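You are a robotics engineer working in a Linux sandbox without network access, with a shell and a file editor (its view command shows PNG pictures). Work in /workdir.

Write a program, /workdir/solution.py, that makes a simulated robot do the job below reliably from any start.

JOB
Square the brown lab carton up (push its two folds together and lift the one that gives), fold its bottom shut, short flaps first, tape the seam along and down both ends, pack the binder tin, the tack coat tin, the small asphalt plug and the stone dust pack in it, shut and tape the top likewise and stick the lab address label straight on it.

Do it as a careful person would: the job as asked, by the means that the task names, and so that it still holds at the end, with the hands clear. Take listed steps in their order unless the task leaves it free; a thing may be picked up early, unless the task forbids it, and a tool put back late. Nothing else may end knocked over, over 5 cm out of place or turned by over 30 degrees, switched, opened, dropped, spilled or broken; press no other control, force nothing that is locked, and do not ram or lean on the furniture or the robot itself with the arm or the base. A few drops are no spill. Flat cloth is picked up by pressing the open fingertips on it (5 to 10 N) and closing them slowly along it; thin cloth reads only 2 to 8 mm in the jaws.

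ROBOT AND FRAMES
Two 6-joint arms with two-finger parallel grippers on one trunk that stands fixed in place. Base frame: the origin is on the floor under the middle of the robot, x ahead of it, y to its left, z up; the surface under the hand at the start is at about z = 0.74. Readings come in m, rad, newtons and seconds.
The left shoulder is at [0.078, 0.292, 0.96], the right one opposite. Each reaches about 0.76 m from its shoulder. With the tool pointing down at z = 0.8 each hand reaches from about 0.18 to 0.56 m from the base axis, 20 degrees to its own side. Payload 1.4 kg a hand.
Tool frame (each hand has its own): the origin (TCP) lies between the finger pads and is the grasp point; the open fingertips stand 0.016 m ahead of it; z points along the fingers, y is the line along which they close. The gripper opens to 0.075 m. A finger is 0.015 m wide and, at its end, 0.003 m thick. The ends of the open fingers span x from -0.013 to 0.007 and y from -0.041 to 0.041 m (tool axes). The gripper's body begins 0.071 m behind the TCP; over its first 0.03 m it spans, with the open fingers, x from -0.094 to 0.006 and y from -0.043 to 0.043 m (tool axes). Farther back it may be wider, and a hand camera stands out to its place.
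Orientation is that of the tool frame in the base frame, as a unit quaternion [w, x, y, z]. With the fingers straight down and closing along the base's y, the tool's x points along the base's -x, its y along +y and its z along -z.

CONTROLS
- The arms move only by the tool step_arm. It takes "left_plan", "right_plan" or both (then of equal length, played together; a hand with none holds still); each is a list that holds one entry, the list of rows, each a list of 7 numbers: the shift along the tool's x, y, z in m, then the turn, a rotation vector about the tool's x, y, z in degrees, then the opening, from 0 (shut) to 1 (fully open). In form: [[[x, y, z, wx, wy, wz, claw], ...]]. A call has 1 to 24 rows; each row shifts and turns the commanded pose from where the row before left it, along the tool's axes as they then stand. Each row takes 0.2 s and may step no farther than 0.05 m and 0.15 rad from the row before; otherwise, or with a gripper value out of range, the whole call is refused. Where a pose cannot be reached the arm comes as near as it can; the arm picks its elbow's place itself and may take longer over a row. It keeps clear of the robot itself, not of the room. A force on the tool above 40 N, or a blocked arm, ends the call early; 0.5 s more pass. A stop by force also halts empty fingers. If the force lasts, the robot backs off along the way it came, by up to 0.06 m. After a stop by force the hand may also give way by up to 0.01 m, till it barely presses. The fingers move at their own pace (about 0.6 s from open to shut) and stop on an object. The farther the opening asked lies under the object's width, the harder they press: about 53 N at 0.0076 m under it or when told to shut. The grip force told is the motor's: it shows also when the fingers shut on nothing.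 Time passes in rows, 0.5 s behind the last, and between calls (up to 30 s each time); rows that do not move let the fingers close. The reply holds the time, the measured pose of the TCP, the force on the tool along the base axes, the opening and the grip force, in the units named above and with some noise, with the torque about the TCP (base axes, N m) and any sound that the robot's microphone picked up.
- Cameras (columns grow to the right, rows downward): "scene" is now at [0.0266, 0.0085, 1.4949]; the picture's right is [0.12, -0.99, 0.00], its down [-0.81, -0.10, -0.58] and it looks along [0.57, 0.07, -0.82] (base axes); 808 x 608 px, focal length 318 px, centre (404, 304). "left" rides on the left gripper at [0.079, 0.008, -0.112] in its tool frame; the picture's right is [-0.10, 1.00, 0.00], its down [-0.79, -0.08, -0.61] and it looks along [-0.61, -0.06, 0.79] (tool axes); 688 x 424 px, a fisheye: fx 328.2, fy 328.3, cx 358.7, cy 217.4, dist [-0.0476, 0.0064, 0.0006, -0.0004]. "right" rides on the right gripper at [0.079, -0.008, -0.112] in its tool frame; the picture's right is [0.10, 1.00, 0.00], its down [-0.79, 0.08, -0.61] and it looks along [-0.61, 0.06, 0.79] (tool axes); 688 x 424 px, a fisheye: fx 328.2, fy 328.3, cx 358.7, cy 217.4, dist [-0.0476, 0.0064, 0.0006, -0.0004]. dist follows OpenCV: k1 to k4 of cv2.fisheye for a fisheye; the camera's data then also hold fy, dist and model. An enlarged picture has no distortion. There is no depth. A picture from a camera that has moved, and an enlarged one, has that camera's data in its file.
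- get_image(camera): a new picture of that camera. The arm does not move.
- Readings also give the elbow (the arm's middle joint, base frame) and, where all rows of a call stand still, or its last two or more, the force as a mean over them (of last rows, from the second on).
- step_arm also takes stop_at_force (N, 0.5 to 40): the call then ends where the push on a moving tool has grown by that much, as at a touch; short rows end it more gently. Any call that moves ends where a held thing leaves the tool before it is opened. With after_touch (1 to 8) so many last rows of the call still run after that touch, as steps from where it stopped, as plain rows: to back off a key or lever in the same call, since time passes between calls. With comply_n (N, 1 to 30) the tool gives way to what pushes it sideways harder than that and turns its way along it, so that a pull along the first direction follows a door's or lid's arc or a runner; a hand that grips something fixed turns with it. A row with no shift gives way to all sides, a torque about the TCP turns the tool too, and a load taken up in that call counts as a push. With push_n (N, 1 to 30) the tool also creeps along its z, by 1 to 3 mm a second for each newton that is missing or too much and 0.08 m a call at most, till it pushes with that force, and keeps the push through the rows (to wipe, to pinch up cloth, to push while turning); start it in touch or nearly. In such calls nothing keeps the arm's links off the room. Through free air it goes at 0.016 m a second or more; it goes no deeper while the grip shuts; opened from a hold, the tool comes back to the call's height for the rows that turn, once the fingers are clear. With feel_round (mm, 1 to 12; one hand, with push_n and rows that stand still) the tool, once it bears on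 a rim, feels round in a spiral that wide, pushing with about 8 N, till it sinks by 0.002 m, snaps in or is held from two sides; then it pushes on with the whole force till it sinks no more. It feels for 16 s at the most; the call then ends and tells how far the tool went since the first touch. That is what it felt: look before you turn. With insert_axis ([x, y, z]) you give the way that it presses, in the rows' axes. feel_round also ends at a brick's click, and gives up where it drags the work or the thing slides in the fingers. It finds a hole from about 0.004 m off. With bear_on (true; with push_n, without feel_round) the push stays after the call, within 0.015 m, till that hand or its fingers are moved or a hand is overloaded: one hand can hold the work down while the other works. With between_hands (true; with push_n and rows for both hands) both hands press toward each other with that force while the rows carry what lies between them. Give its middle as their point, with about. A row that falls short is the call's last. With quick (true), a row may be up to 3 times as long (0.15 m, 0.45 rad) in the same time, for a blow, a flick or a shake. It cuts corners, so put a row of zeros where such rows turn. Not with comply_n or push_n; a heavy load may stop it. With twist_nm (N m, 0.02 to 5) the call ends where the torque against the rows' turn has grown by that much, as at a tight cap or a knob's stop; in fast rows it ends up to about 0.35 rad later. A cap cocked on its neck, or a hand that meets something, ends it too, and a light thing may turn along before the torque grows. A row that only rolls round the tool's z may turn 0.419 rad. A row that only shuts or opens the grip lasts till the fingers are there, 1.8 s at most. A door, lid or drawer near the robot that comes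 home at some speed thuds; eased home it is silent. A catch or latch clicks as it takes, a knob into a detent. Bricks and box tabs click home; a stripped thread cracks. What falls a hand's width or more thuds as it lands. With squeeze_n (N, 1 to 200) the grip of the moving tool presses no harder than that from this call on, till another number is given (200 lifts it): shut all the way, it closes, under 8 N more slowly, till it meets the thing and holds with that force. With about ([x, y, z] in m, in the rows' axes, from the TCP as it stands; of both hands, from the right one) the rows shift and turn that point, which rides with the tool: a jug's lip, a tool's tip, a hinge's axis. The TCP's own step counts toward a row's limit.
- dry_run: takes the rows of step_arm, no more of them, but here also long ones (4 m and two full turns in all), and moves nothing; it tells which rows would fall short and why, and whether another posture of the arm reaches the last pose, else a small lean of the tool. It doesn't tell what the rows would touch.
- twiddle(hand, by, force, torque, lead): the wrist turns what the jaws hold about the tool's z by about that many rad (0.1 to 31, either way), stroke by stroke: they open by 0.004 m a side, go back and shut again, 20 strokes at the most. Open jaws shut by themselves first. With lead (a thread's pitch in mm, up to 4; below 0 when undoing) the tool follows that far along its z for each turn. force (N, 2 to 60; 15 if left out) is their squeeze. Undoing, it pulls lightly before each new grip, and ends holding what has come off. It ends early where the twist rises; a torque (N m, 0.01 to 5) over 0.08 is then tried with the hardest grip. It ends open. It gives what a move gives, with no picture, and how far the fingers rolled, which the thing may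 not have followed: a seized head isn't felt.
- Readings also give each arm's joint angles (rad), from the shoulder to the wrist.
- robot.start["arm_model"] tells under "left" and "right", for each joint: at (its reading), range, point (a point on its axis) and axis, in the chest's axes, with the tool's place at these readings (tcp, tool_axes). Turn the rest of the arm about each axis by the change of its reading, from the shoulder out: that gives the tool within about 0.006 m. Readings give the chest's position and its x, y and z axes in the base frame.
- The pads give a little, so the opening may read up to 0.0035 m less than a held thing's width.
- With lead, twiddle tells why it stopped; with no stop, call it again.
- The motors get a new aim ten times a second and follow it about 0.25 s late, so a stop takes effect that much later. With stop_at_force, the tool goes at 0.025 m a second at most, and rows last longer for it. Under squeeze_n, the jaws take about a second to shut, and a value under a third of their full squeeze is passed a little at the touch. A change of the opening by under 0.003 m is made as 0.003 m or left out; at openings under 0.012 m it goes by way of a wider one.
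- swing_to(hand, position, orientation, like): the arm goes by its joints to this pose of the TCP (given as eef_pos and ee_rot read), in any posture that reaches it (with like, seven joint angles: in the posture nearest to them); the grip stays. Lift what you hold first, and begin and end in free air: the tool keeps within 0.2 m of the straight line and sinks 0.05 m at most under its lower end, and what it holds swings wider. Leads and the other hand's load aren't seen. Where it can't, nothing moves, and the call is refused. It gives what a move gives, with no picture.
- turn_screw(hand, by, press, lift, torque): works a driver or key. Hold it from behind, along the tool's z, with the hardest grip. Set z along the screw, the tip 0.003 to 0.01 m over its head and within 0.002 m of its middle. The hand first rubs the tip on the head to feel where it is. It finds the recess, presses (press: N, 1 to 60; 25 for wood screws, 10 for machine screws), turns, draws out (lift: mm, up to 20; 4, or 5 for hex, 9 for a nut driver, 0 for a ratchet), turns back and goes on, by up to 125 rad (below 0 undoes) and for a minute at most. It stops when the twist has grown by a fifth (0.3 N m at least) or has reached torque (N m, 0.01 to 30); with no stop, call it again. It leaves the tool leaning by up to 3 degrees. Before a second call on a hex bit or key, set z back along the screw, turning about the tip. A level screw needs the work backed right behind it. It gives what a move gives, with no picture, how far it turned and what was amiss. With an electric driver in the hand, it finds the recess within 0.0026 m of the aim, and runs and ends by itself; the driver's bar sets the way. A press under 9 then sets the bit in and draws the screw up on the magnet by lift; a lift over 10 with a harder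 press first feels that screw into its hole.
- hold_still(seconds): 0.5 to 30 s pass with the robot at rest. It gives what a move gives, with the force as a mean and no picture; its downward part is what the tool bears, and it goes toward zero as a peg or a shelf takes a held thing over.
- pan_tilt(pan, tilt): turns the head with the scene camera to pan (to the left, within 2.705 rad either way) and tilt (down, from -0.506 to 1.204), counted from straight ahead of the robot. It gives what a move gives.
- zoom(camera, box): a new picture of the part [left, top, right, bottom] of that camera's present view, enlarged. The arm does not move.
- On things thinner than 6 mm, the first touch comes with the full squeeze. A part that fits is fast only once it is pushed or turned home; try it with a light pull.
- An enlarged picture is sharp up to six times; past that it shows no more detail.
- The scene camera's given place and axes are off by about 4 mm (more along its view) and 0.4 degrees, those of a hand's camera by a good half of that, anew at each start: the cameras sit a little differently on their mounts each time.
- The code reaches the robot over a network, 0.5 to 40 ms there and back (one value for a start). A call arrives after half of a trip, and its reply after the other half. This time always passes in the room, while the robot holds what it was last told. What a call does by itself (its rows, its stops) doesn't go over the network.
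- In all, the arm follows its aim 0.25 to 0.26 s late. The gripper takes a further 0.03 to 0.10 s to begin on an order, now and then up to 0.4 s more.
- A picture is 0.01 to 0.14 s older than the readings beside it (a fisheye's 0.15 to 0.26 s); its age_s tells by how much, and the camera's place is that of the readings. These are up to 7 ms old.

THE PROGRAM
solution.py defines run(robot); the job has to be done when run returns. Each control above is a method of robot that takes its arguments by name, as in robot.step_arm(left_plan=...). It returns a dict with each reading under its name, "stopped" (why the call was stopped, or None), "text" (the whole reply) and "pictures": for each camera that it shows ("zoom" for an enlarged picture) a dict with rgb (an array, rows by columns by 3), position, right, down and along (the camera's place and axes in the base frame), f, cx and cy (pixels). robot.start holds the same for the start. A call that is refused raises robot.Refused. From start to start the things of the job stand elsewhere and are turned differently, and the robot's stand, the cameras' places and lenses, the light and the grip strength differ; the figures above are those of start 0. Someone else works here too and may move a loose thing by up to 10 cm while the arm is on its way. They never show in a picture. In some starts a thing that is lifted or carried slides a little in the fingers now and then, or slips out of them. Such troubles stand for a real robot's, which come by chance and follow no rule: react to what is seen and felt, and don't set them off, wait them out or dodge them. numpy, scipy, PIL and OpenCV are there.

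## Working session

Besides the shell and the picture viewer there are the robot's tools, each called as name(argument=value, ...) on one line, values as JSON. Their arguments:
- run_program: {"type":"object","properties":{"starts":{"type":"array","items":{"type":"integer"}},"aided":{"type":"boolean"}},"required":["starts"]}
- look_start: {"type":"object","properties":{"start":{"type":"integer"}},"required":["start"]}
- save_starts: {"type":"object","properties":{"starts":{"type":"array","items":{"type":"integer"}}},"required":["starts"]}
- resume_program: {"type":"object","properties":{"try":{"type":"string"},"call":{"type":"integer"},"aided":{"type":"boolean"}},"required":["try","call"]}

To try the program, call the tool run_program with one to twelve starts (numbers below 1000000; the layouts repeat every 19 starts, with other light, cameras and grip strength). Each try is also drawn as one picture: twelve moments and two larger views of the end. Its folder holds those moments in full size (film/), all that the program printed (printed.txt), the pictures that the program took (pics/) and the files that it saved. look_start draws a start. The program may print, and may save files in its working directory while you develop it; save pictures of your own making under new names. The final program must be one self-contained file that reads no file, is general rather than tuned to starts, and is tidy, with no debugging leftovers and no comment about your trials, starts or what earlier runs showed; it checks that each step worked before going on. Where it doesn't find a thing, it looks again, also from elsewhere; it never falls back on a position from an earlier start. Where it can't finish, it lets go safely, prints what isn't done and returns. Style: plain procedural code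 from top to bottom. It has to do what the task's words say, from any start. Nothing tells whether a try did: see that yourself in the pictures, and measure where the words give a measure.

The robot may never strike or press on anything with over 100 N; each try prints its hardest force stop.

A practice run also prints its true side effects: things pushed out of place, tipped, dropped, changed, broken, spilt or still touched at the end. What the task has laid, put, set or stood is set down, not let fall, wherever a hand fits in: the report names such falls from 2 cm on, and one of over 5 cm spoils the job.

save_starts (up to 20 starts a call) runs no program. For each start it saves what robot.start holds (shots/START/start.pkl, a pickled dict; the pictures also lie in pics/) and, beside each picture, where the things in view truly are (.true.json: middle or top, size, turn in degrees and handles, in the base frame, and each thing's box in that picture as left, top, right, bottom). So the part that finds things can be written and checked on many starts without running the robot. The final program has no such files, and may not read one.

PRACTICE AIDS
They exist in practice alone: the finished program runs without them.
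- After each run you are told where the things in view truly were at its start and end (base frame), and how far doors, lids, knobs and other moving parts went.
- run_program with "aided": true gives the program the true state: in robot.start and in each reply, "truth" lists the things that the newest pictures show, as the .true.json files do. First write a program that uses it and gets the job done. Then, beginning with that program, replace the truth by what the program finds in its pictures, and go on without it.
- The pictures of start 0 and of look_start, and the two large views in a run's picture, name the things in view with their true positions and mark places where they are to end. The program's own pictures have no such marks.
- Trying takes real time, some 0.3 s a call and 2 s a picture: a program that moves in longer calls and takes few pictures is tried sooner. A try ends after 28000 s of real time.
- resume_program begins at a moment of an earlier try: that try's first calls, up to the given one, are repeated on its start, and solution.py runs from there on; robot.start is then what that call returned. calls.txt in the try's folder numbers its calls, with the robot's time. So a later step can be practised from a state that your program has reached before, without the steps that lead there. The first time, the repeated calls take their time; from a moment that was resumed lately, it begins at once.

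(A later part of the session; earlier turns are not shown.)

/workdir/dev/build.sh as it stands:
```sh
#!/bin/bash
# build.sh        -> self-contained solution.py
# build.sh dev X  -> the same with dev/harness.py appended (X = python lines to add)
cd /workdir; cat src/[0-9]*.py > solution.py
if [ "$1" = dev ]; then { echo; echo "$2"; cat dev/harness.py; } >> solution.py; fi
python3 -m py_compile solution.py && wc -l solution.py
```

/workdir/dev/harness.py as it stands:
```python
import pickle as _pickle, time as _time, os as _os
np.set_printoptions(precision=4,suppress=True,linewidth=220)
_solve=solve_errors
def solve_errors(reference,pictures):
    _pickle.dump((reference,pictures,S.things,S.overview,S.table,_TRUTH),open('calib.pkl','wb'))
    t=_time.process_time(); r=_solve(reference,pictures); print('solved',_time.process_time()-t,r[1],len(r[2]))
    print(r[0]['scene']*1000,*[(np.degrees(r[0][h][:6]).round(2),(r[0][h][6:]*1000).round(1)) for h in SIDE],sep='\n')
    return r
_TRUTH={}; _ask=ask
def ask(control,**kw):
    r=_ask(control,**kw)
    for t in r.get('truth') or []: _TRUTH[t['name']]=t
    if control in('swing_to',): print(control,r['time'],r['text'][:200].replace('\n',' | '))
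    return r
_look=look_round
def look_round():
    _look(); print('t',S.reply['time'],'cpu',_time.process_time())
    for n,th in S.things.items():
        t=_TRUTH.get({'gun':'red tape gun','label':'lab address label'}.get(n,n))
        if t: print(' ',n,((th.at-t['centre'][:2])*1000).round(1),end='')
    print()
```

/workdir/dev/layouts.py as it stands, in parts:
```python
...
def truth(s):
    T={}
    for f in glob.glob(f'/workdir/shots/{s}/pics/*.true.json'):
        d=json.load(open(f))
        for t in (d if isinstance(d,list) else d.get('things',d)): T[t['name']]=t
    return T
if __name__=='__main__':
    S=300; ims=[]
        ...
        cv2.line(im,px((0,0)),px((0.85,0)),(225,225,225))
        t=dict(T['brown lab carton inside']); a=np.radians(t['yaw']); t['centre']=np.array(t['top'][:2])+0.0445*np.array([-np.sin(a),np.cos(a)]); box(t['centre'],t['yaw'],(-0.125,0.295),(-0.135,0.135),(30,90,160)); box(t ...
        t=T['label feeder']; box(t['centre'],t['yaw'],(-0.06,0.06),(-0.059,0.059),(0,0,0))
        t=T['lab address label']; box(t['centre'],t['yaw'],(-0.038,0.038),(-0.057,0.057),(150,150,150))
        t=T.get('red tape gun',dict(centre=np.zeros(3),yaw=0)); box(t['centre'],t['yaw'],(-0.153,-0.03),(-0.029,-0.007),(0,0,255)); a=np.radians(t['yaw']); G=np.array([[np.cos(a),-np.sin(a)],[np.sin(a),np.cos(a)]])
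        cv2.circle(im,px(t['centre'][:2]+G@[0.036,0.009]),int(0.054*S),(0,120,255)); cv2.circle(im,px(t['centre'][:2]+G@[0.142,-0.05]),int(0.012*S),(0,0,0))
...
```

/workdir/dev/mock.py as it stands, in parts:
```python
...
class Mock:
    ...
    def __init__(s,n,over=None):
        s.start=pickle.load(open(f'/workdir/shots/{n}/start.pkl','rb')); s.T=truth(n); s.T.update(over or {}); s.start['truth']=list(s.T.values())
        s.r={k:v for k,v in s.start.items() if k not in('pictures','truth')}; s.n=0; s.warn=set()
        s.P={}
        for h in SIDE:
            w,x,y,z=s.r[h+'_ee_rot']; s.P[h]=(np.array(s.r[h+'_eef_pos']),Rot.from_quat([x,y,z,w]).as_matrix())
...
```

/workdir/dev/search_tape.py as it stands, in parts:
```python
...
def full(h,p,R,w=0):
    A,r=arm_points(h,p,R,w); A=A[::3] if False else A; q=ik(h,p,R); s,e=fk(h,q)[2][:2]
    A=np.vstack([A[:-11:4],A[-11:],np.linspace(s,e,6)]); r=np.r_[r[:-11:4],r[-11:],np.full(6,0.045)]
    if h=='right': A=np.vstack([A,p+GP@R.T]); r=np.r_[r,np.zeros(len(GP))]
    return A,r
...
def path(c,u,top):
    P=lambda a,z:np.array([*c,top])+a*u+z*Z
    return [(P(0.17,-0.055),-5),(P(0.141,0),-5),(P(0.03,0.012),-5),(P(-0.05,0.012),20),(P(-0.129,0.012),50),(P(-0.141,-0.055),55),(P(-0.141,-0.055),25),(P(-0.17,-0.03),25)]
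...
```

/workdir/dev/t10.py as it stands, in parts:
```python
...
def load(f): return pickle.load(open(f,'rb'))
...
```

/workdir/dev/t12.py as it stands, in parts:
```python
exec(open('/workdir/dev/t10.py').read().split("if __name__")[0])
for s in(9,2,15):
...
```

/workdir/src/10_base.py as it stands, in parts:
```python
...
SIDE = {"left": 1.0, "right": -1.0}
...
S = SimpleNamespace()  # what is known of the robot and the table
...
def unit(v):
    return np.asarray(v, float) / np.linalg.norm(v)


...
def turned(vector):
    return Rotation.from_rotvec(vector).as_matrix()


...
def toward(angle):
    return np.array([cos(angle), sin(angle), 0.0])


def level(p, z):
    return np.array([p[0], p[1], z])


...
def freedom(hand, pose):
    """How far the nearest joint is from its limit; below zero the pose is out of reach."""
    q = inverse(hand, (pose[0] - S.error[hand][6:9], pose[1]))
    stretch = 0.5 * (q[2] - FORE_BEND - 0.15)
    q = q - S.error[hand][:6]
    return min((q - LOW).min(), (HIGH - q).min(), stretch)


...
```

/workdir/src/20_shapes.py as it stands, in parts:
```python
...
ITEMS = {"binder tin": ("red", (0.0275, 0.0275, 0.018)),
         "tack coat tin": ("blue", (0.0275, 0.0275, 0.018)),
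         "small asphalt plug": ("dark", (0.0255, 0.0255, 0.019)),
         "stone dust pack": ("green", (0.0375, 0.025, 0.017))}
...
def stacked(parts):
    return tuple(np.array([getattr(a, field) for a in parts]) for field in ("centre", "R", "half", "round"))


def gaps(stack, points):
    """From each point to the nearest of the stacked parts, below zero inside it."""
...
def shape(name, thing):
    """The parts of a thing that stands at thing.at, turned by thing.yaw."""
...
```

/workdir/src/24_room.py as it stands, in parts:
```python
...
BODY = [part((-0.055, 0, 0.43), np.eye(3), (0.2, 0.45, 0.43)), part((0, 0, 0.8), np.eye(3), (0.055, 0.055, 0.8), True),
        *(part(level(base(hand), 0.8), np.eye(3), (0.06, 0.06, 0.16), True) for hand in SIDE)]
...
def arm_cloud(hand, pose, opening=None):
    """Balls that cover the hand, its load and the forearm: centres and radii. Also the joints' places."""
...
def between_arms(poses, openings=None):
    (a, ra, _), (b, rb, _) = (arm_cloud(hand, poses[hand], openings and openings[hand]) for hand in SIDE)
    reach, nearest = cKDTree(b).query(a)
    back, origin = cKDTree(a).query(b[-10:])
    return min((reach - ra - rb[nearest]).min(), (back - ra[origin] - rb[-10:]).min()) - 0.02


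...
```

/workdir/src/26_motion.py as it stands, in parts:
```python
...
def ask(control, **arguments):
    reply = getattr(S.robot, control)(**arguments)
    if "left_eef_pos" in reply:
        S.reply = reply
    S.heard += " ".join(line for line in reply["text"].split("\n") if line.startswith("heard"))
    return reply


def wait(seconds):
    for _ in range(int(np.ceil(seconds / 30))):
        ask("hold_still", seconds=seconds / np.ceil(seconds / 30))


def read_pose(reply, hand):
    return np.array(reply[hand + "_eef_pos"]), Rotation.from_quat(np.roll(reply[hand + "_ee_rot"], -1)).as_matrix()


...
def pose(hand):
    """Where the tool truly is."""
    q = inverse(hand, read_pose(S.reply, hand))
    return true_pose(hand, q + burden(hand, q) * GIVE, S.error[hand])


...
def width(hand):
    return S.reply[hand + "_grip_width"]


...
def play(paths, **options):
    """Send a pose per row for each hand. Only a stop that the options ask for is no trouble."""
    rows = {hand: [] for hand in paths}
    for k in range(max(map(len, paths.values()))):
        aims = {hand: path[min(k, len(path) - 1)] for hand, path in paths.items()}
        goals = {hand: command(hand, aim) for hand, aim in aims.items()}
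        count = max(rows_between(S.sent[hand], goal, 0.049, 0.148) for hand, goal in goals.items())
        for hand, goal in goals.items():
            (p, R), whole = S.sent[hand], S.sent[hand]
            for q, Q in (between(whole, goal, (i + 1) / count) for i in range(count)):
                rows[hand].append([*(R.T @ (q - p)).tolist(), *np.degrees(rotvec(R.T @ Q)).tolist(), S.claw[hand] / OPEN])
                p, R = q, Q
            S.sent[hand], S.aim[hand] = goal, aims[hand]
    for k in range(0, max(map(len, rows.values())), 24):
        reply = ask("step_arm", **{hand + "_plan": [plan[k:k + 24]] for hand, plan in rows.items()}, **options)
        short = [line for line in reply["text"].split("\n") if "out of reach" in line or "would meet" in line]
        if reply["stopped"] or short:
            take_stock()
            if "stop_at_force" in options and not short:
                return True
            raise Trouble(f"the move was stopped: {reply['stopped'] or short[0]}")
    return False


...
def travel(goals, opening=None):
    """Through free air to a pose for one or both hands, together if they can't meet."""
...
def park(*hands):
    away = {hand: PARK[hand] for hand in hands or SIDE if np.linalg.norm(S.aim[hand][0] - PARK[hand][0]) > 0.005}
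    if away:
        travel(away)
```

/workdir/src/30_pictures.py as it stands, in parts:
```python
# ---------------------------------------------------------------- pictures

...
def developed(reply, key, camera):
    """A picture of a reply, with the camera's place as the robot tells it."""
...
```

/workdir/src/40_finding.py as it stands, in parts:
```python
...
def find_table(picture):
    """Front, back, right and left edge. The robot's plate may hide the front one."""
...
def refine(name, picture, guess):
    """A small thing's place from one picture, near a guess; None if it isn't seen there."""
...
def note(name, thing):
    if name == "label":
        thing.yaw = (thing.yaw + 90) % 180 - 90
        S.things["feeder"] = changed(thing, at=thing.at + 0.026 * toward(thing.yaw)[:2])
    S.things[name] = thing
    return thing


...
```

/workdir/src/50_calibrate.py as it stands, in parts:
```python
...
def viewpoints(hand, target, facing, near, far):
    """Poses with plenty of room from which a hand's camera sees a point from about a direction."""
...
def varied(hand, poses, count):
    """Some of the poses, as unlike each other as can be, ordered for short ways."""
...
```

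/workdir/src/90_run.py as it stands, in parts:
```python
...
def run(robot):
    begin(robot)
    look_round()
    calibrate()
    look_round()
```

```bash
cd /workdir; cat > dev/mock2.py <<'E'
"""kinematic mock of the real program: python3 dev/mock2.py 0 1 2 ... ; perception is replaced by the truth"""
import sys,glob,pickle,time,traceback,collections,numpy as np
sys.path.insert(0,'/workdir/dev')
from layouts import truth
np.set_printoptions(precision=3,suppress=True,linewidth=200)
for f in sorted(glob.glob('/workdir/src/[0-9]*.py')): exec(compile(open(f).read(),f,'exec'))
NAMES={'gun':'red tape gun','label':'lab address label'}
class Mock:
    class Refused(Exception): pass
    def __init__(s,n):
        s.start=pickle.load(open(f'/workdir/shots/{n}/start.pkl','rb')); s.T=truth(n)
        f=f'/workdir/runs/070_start{n}/b.pkl'
        if n in(4,8,13,17): s.T.update({t['name']:t for t in pickle.load(open(f,'rb'))['truth']})
        if n==15: s.T['red tape gun']=dict(centre=[0.37,-0.275,0.769],yaw=10)
        s.r={k:v for k,v in s.start.items() if k not in('pictures','truth')}; s.P={h:read_pose(s.r,h) for h in SIDE}; s.low={}; s.calls=0; s.pics=0
    def reply(s,dt=0.0,**k):
        s.r['time']+=dt; s.calls+=1
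        for h in SIDE: s.r[h+'_eef_pos']=list(s.P[h][0]); s.r[h+'_ee_rot']=list(np.roll(Rotation.from_matrix(s.P[h][1]).as_quat(),1))
        return {**s.r,'text':'','stopped':None,**k}
    def mark(s,what,value):
        names=[f.name for f in traceback.extract_stack() if '/src/' in f.filename and f.name not in('run','attempt','play','ask','move','shift','travel','<listcomp>','park','settle','grip')]
        key=('/'.join(names[-2:]),what)
        s.low[key]=min(s.low.get(key,1),value)
    def step_arm(s,**kw):
        pl={h:kw[h+'_plan'][0] for h in SIDE if h+'_plan' in kw}; n=len(next(iter(pl.values())))
        assert all(len(r)==n for r in pl.values()) and 1<=n<=24
        for i in range(n):
            for h,rows in pl.items():
                r=np.array(rows[i]); assert np.linalg.norm(r[:3])<=0.05 and np.linalg.norm(np.radians(r[3:6]))<=0.15 and 0<=r[6]<=1
                p,R=s.P[h]; s.P[h]=(p+R@r[:3],R@turned(np.radians(r[3:6]))); s.r[h+'_grip_width']=max(0.075*r[6],s.between(h))
                if CHECK and (i%2 or i==n-1):
                    s.mark(h+' limit',0.4*freedom(h,s.P[h])+0.004); pts,rad,_=arm_cloud(h,s.P[h])
                    s.mark(h+' body',(gaps(stacked(BODY),pts)-rad).min())
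                    for name,th in S.things.items():
                        if name!='carton' and name not in [l.name for l in S.held.values() if l]: s.mark(h+' '+name,(gaps(stacked(shape(name,th)),pts)-rad).min())
            if CHECK and (i%2 or i==n-1): s.mark('arms',between_arms(s.P))
        return s.reply(0.2*n+0.5,stopped='touch' if 'stop_at_force' in kw else None)
    def between(s,h): return 0.0
    def hold_still(s,seconds): return s.reply(seconds)
    def pan_tilt(s,pan,tilt): return s.reply(1)
    def swing_to(s,hand,position,orientation):
        s.P[hand]=(np.array(position),Rotation.from_quat(np.roll(orientation,-1)).as_matrix()); return s.reply(1)
def photo(camera): S.robot.pics+=1
def close_up(*a): S.robot.pics+=1
def corrected(p,e): return p
def solve_errors(ref,pics): return S.error,S.things['poster'],['left','right']*10
def look_round():
    park(); T=S.robot.T; t=T['brown lab carton inside']; a=t['yaw']; at=(np.array(t['top'])+0.0445*toward(a+90)+0.085*toward(a))[:2]
    front,mid=TABLES[S.robot.n]; S.table=np.array([front,front+0.7,mid-0.7,mid+0.7]); S.overview=None
    S.things={'poster':SimpleNamespace(at=np.array([front+0.46,mid]),yaw=0.0,lean=30.0),'carton':SimpleNamespace(at=at,yaw=a,stance='lying',fold=2.0,upper=(0,0,0,0),lower=(0,0,0,0))}
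    for n in('gun','label',*ITEMS):
        t=T[NAMES.get(n,n)]; note(n,SimpleNamespace(at=np.array(t['centre'][:2]),yaw=t['yaw']+90*(n=='label')))
TABLES=pickle.load(open('/workdir/dev/tables.pkl','rb'))
exec(open('/workdir/dev/mock_stubs.py').read())
CHECK='-q' not in sys.argv
if __name__=='__main__':
  for n in [int(a) for a in sys.argv[1:] if a.isdigit()] or range(19):
    M=Mock(n); M.n=n; t0=time.process_time()
    try: run(M)
    except Exception: print(''.join(traceback.format_exc().splitlines(True)[-7:]))
    print(f"== {n}: t={M.r['time']:.0f} calls={M.calls} pics={M.pics} cpu={time.process_time()-t0:.1f}",'; '.join(f'{a} {b} {v*1000:.0f}' for (a,b),v in M.low.items() if v<0.003))
E
touch dev/mock_stubs.py
cat > /tmp/tab.py <<'E'
import sys,glob,pickle,numpy as np
sys.path.insert(0,'/workdir/dev')
for f in sorted(glob.glob('/workdir/src/[0-9]*.py')): exec(compile(open(f).read(),f,'exec'))
from layouts import truth
out={}
for n in range(19):
    st=pickle.load(open(f'/workdir/shots/{n}/start.pkl','rb'))
    S.reply=st; S.things={}; S.error={"scene": np.zeros(6), "left": np.zeros(15), "right": np.zeros(15)}; S.grey={c:np.full(3,140.) for c in S.error}; S.held=dict.fromkeys(SIDE)
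    pic=developed(st,'scene','scene'); t=find_table(pic); c=truth(n)['brown lab carton inside']; a=c['yaw']; at=(np.array(c['top'])+0.0445*toward(a+90)+0.085*toward(a))[:2]
    print(n,t.round(3),at.round(3),round(at[0]-t[0],3)); out[n]=(t[0],t[2:].mean())
pickle.dump(out,open('/workdir/dev/tables.pkl','wb'))
E
python3 /tmp/tab.py; python3 dev/mock2.py -q
```

```text
0 [ 0.28  0.98 -0.9   0.5 ] [0.454 0.043] 0.174
1 [ 0.247  0.947 -0.9    0.5  ] [0.41 0.  ] 0.162
2 [ 0.133  0.833 -0.801  0.599] [0.31 0.1 ] 0.176
3 [ 0.13   0.83  -0.894  0.506] [ 0.319 -0.024] 0.189
4 [ 0.229  0.929 -0.867  0.533] [0.41 0.  ] 0.18
5 [ 0.13   0.83  -0.867  0.533] [0.31 0.  ] 0.179
6 [ 0.268  0.968 -0.888  0.512] [0.506 0.062] 0.238
7 [ 0.226  0.926 -0.75   0.65 ] [ 0.382 -0.063] 0.156
8 [ 0.079  0.779 -0.9    0.5  ] [ 0.341 -0.06 ] 0.262
9 [ 0.265  0.965 -0.819  0.581] [0.459 0.05 ] 0.194
10 [ 0.154  0.854 -0.795  0.605] [0.327 0.123] 0.173
11 [ 0.241  0.941 -0.804  0.596] [0.39  0.106] 0.149
12 [ 0.127  0.827 -0.837  0.563] [0.29  0.071] 0.163
13 [ 0.118  0.818 -0.822  0.578] [0.318 0.073] 0.2
14 [ 0.175  0.875 -0.9    0.5  ] [ 0.318 -0.087] 0.143
15 [ 0.175  0.875 -0.861  0.539] [0.361 0.048] 0.186
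16 [ 0.238  0.938 -0.9    0.5  ] [0.41 0.05] 0.171
17 [ 0.166  0.866 -0.888  0.512] [ 0.322 -0.048] 0.156
18 [ 0.124  0.824 -0.738  0.662] [ 0.31 -0.05] 0.185
  File "/workdir/src/50_calibrate.py", line 123, in calibrate
    stops[hand] = varied(hand, poses, 10)
                  ~~~~~~^^^^^^^^^^^^^^^^^
  File "/workdir/src/50_calibrate.py", line 106, in varied
    chosen = [int(angles[:, 5].argmin())]
                  ~~~~~~^^^^^^
IndexError: too many indices for array: array is 1-dimensional, but 2 were indexed

== 0: t=6 calls=4 pics=1 cpu=0.2 
  File "/workdir/src/50_calibrate.py", line 123, in calibrate
    stops[hand] = varied(hand, poses, 10)
                  ~~~~~~^^^^^^^^^^^^^^^^^
  File "/workdir/src/50_calibrate.py", line 106, in varied
    chosen = [int(angles[:, 5].argmin())]
                  ~~~~~~^^^^^^
IndexError: too many indices for array: array is 1-dimensional, but 2 were indexed

== 1: t=6 calls=4 pics=1 cpu=0.2 
== 2: t=46 calls=26 pics=21 cpu=1.1 
== 3: t=47 calls=26 pics=21 cpu=1.1 
== 4: t=47 calls=27 pics=21 cpu=0.9 
== 5: t=53 calls=28 pics=21 cpu=1.1 
== 6: t=49 calls=28 pics=21 cpu=0.9 
== 7: t=47 calls=26 pics=21 cpu=1.1 
== 8: t=47 calls=26 pics=21 cpu=1.1 
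== 9: t=52 calls=27 pics=21 cpu=1.0 
== 10: t=53 calls=27 pics=21 cpu=1.2 
== 11: t=45 calls=26 pics=21 cpu=1.0 
== 12: t=48 calls=26 pics=21 cpu=1.1 
== 13: t=53 calls=27 pics=21 cpu=1.2 
== 14: t=50 calls=26 pics=21 cpu=1.0 
== 15: t=54 calls=26 pics=21 cpu=1.2 
  File "/workdir/src/50_calibrate.py", line 123, in calibrate
    stops[hand] = varied(hand, poses, 10)
                  ~~~~~~^^^^^^^^^^^^^^^^^
  File "/workdir/src/50_calibrate.py", line 106, in varied
    chosen = [int(angles[:, 5].argmin())]
                  ~~~~~~^^^^^^
IndexError: too many indices for array: array is 1-dimensional, but 2 were indexed

== 16: t=6 calls=4 pics=1 cpu=0.2 
== 17: t=47 calls=26 pics=21 cpu=1.0 
== 18: t=47 calls=26 pics=21 cpu=1.2 
```

```bash
cd /workdir; sed -i "s/out\[n\]=(t\[0\],t\[2:\].mean())/out[n]=(max(t[0],0.125),np.clip(at[1],-0.06,0.1))/" /tmp/tab.py; python3 /tmp/tab.py >/dev/null; python3 dev/mock2.py | cut -c1-200; dev/build.sh dev
```

```text
== 0: t=48 calls=28 pics=21 cpu=1.3 
== 1: t=45 calls=26 pics=21 cpu=1.3 
== 2: t=43 calls=26 pics=21 cpu=1.3 
== 3: t=47 calls=26 pics=21 cpu=1.5 
== 4: t=51 calls=28 pics=21 cpu=1.3 
== 5: t=50 calls=28 pics=21 cpu=1.6 
== 6: t=44 calls=26 pics=21 cpu=1.3 
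== 7: t=49 calls=27 pics=21 cpu=1.4 
== 8: t=46 calls=26 pics=21 cpu=1.4 
== 9: t=45 calls=27 pics=21 cpu=1.2 
== 10: t=52 calls=27 pics=21 cpu=1.5 
== 11: t=46 calls=26 pics=21 cpu=1.3 
== 12: t=41 calls=26 pics=21 cpu=1.4 
== 13: t=44 calls=26 pics=21 cpu=1.4 
== 14: t=48 calls=27 pics=21 cpu=1.5 
== 15: t=44 calls=27 pics=21 cpu=1.4 
== 16: t=47 calls=27 pics=21 cpu=1.3 
== 17: t=53 calls=27 pics=21 cpu=1.5 
== 18: t=45 calls=26 pics=21 cpu=1.5 
1100 solution.py
```

```bash
cd /workdir; cat >> dev/harness.py <<'E'
_run=run
def run(robot):
    _run(robot); print(S.table); V=[]
    for h,n in(('left','binder tin'),('right','tack coat tin')):
        P=[p for p in viewpoints(h,level(S.things[n].at,0.77),unit([-0.6,0.2*SIDE[h],1]),0.2,0.32)]
        for p in varied(h,P,4):
            travel({h:p}); wait(0.5); pic=photo(h); V.append(pic); r=refine(n,pic,S.things[n])
            print(h,None if r is None else ((r.at-_TRUTH[n]['centre'][:2])*1000).round(1),'track',((pose(h)[0]-p[0])*1000).round(1))
        park()
    _pickle.dump((V,_TRUTH,S.things),open('val.pkl','wb'))
E
dev/build.sh dev
```

```text
1110 solution.py
```

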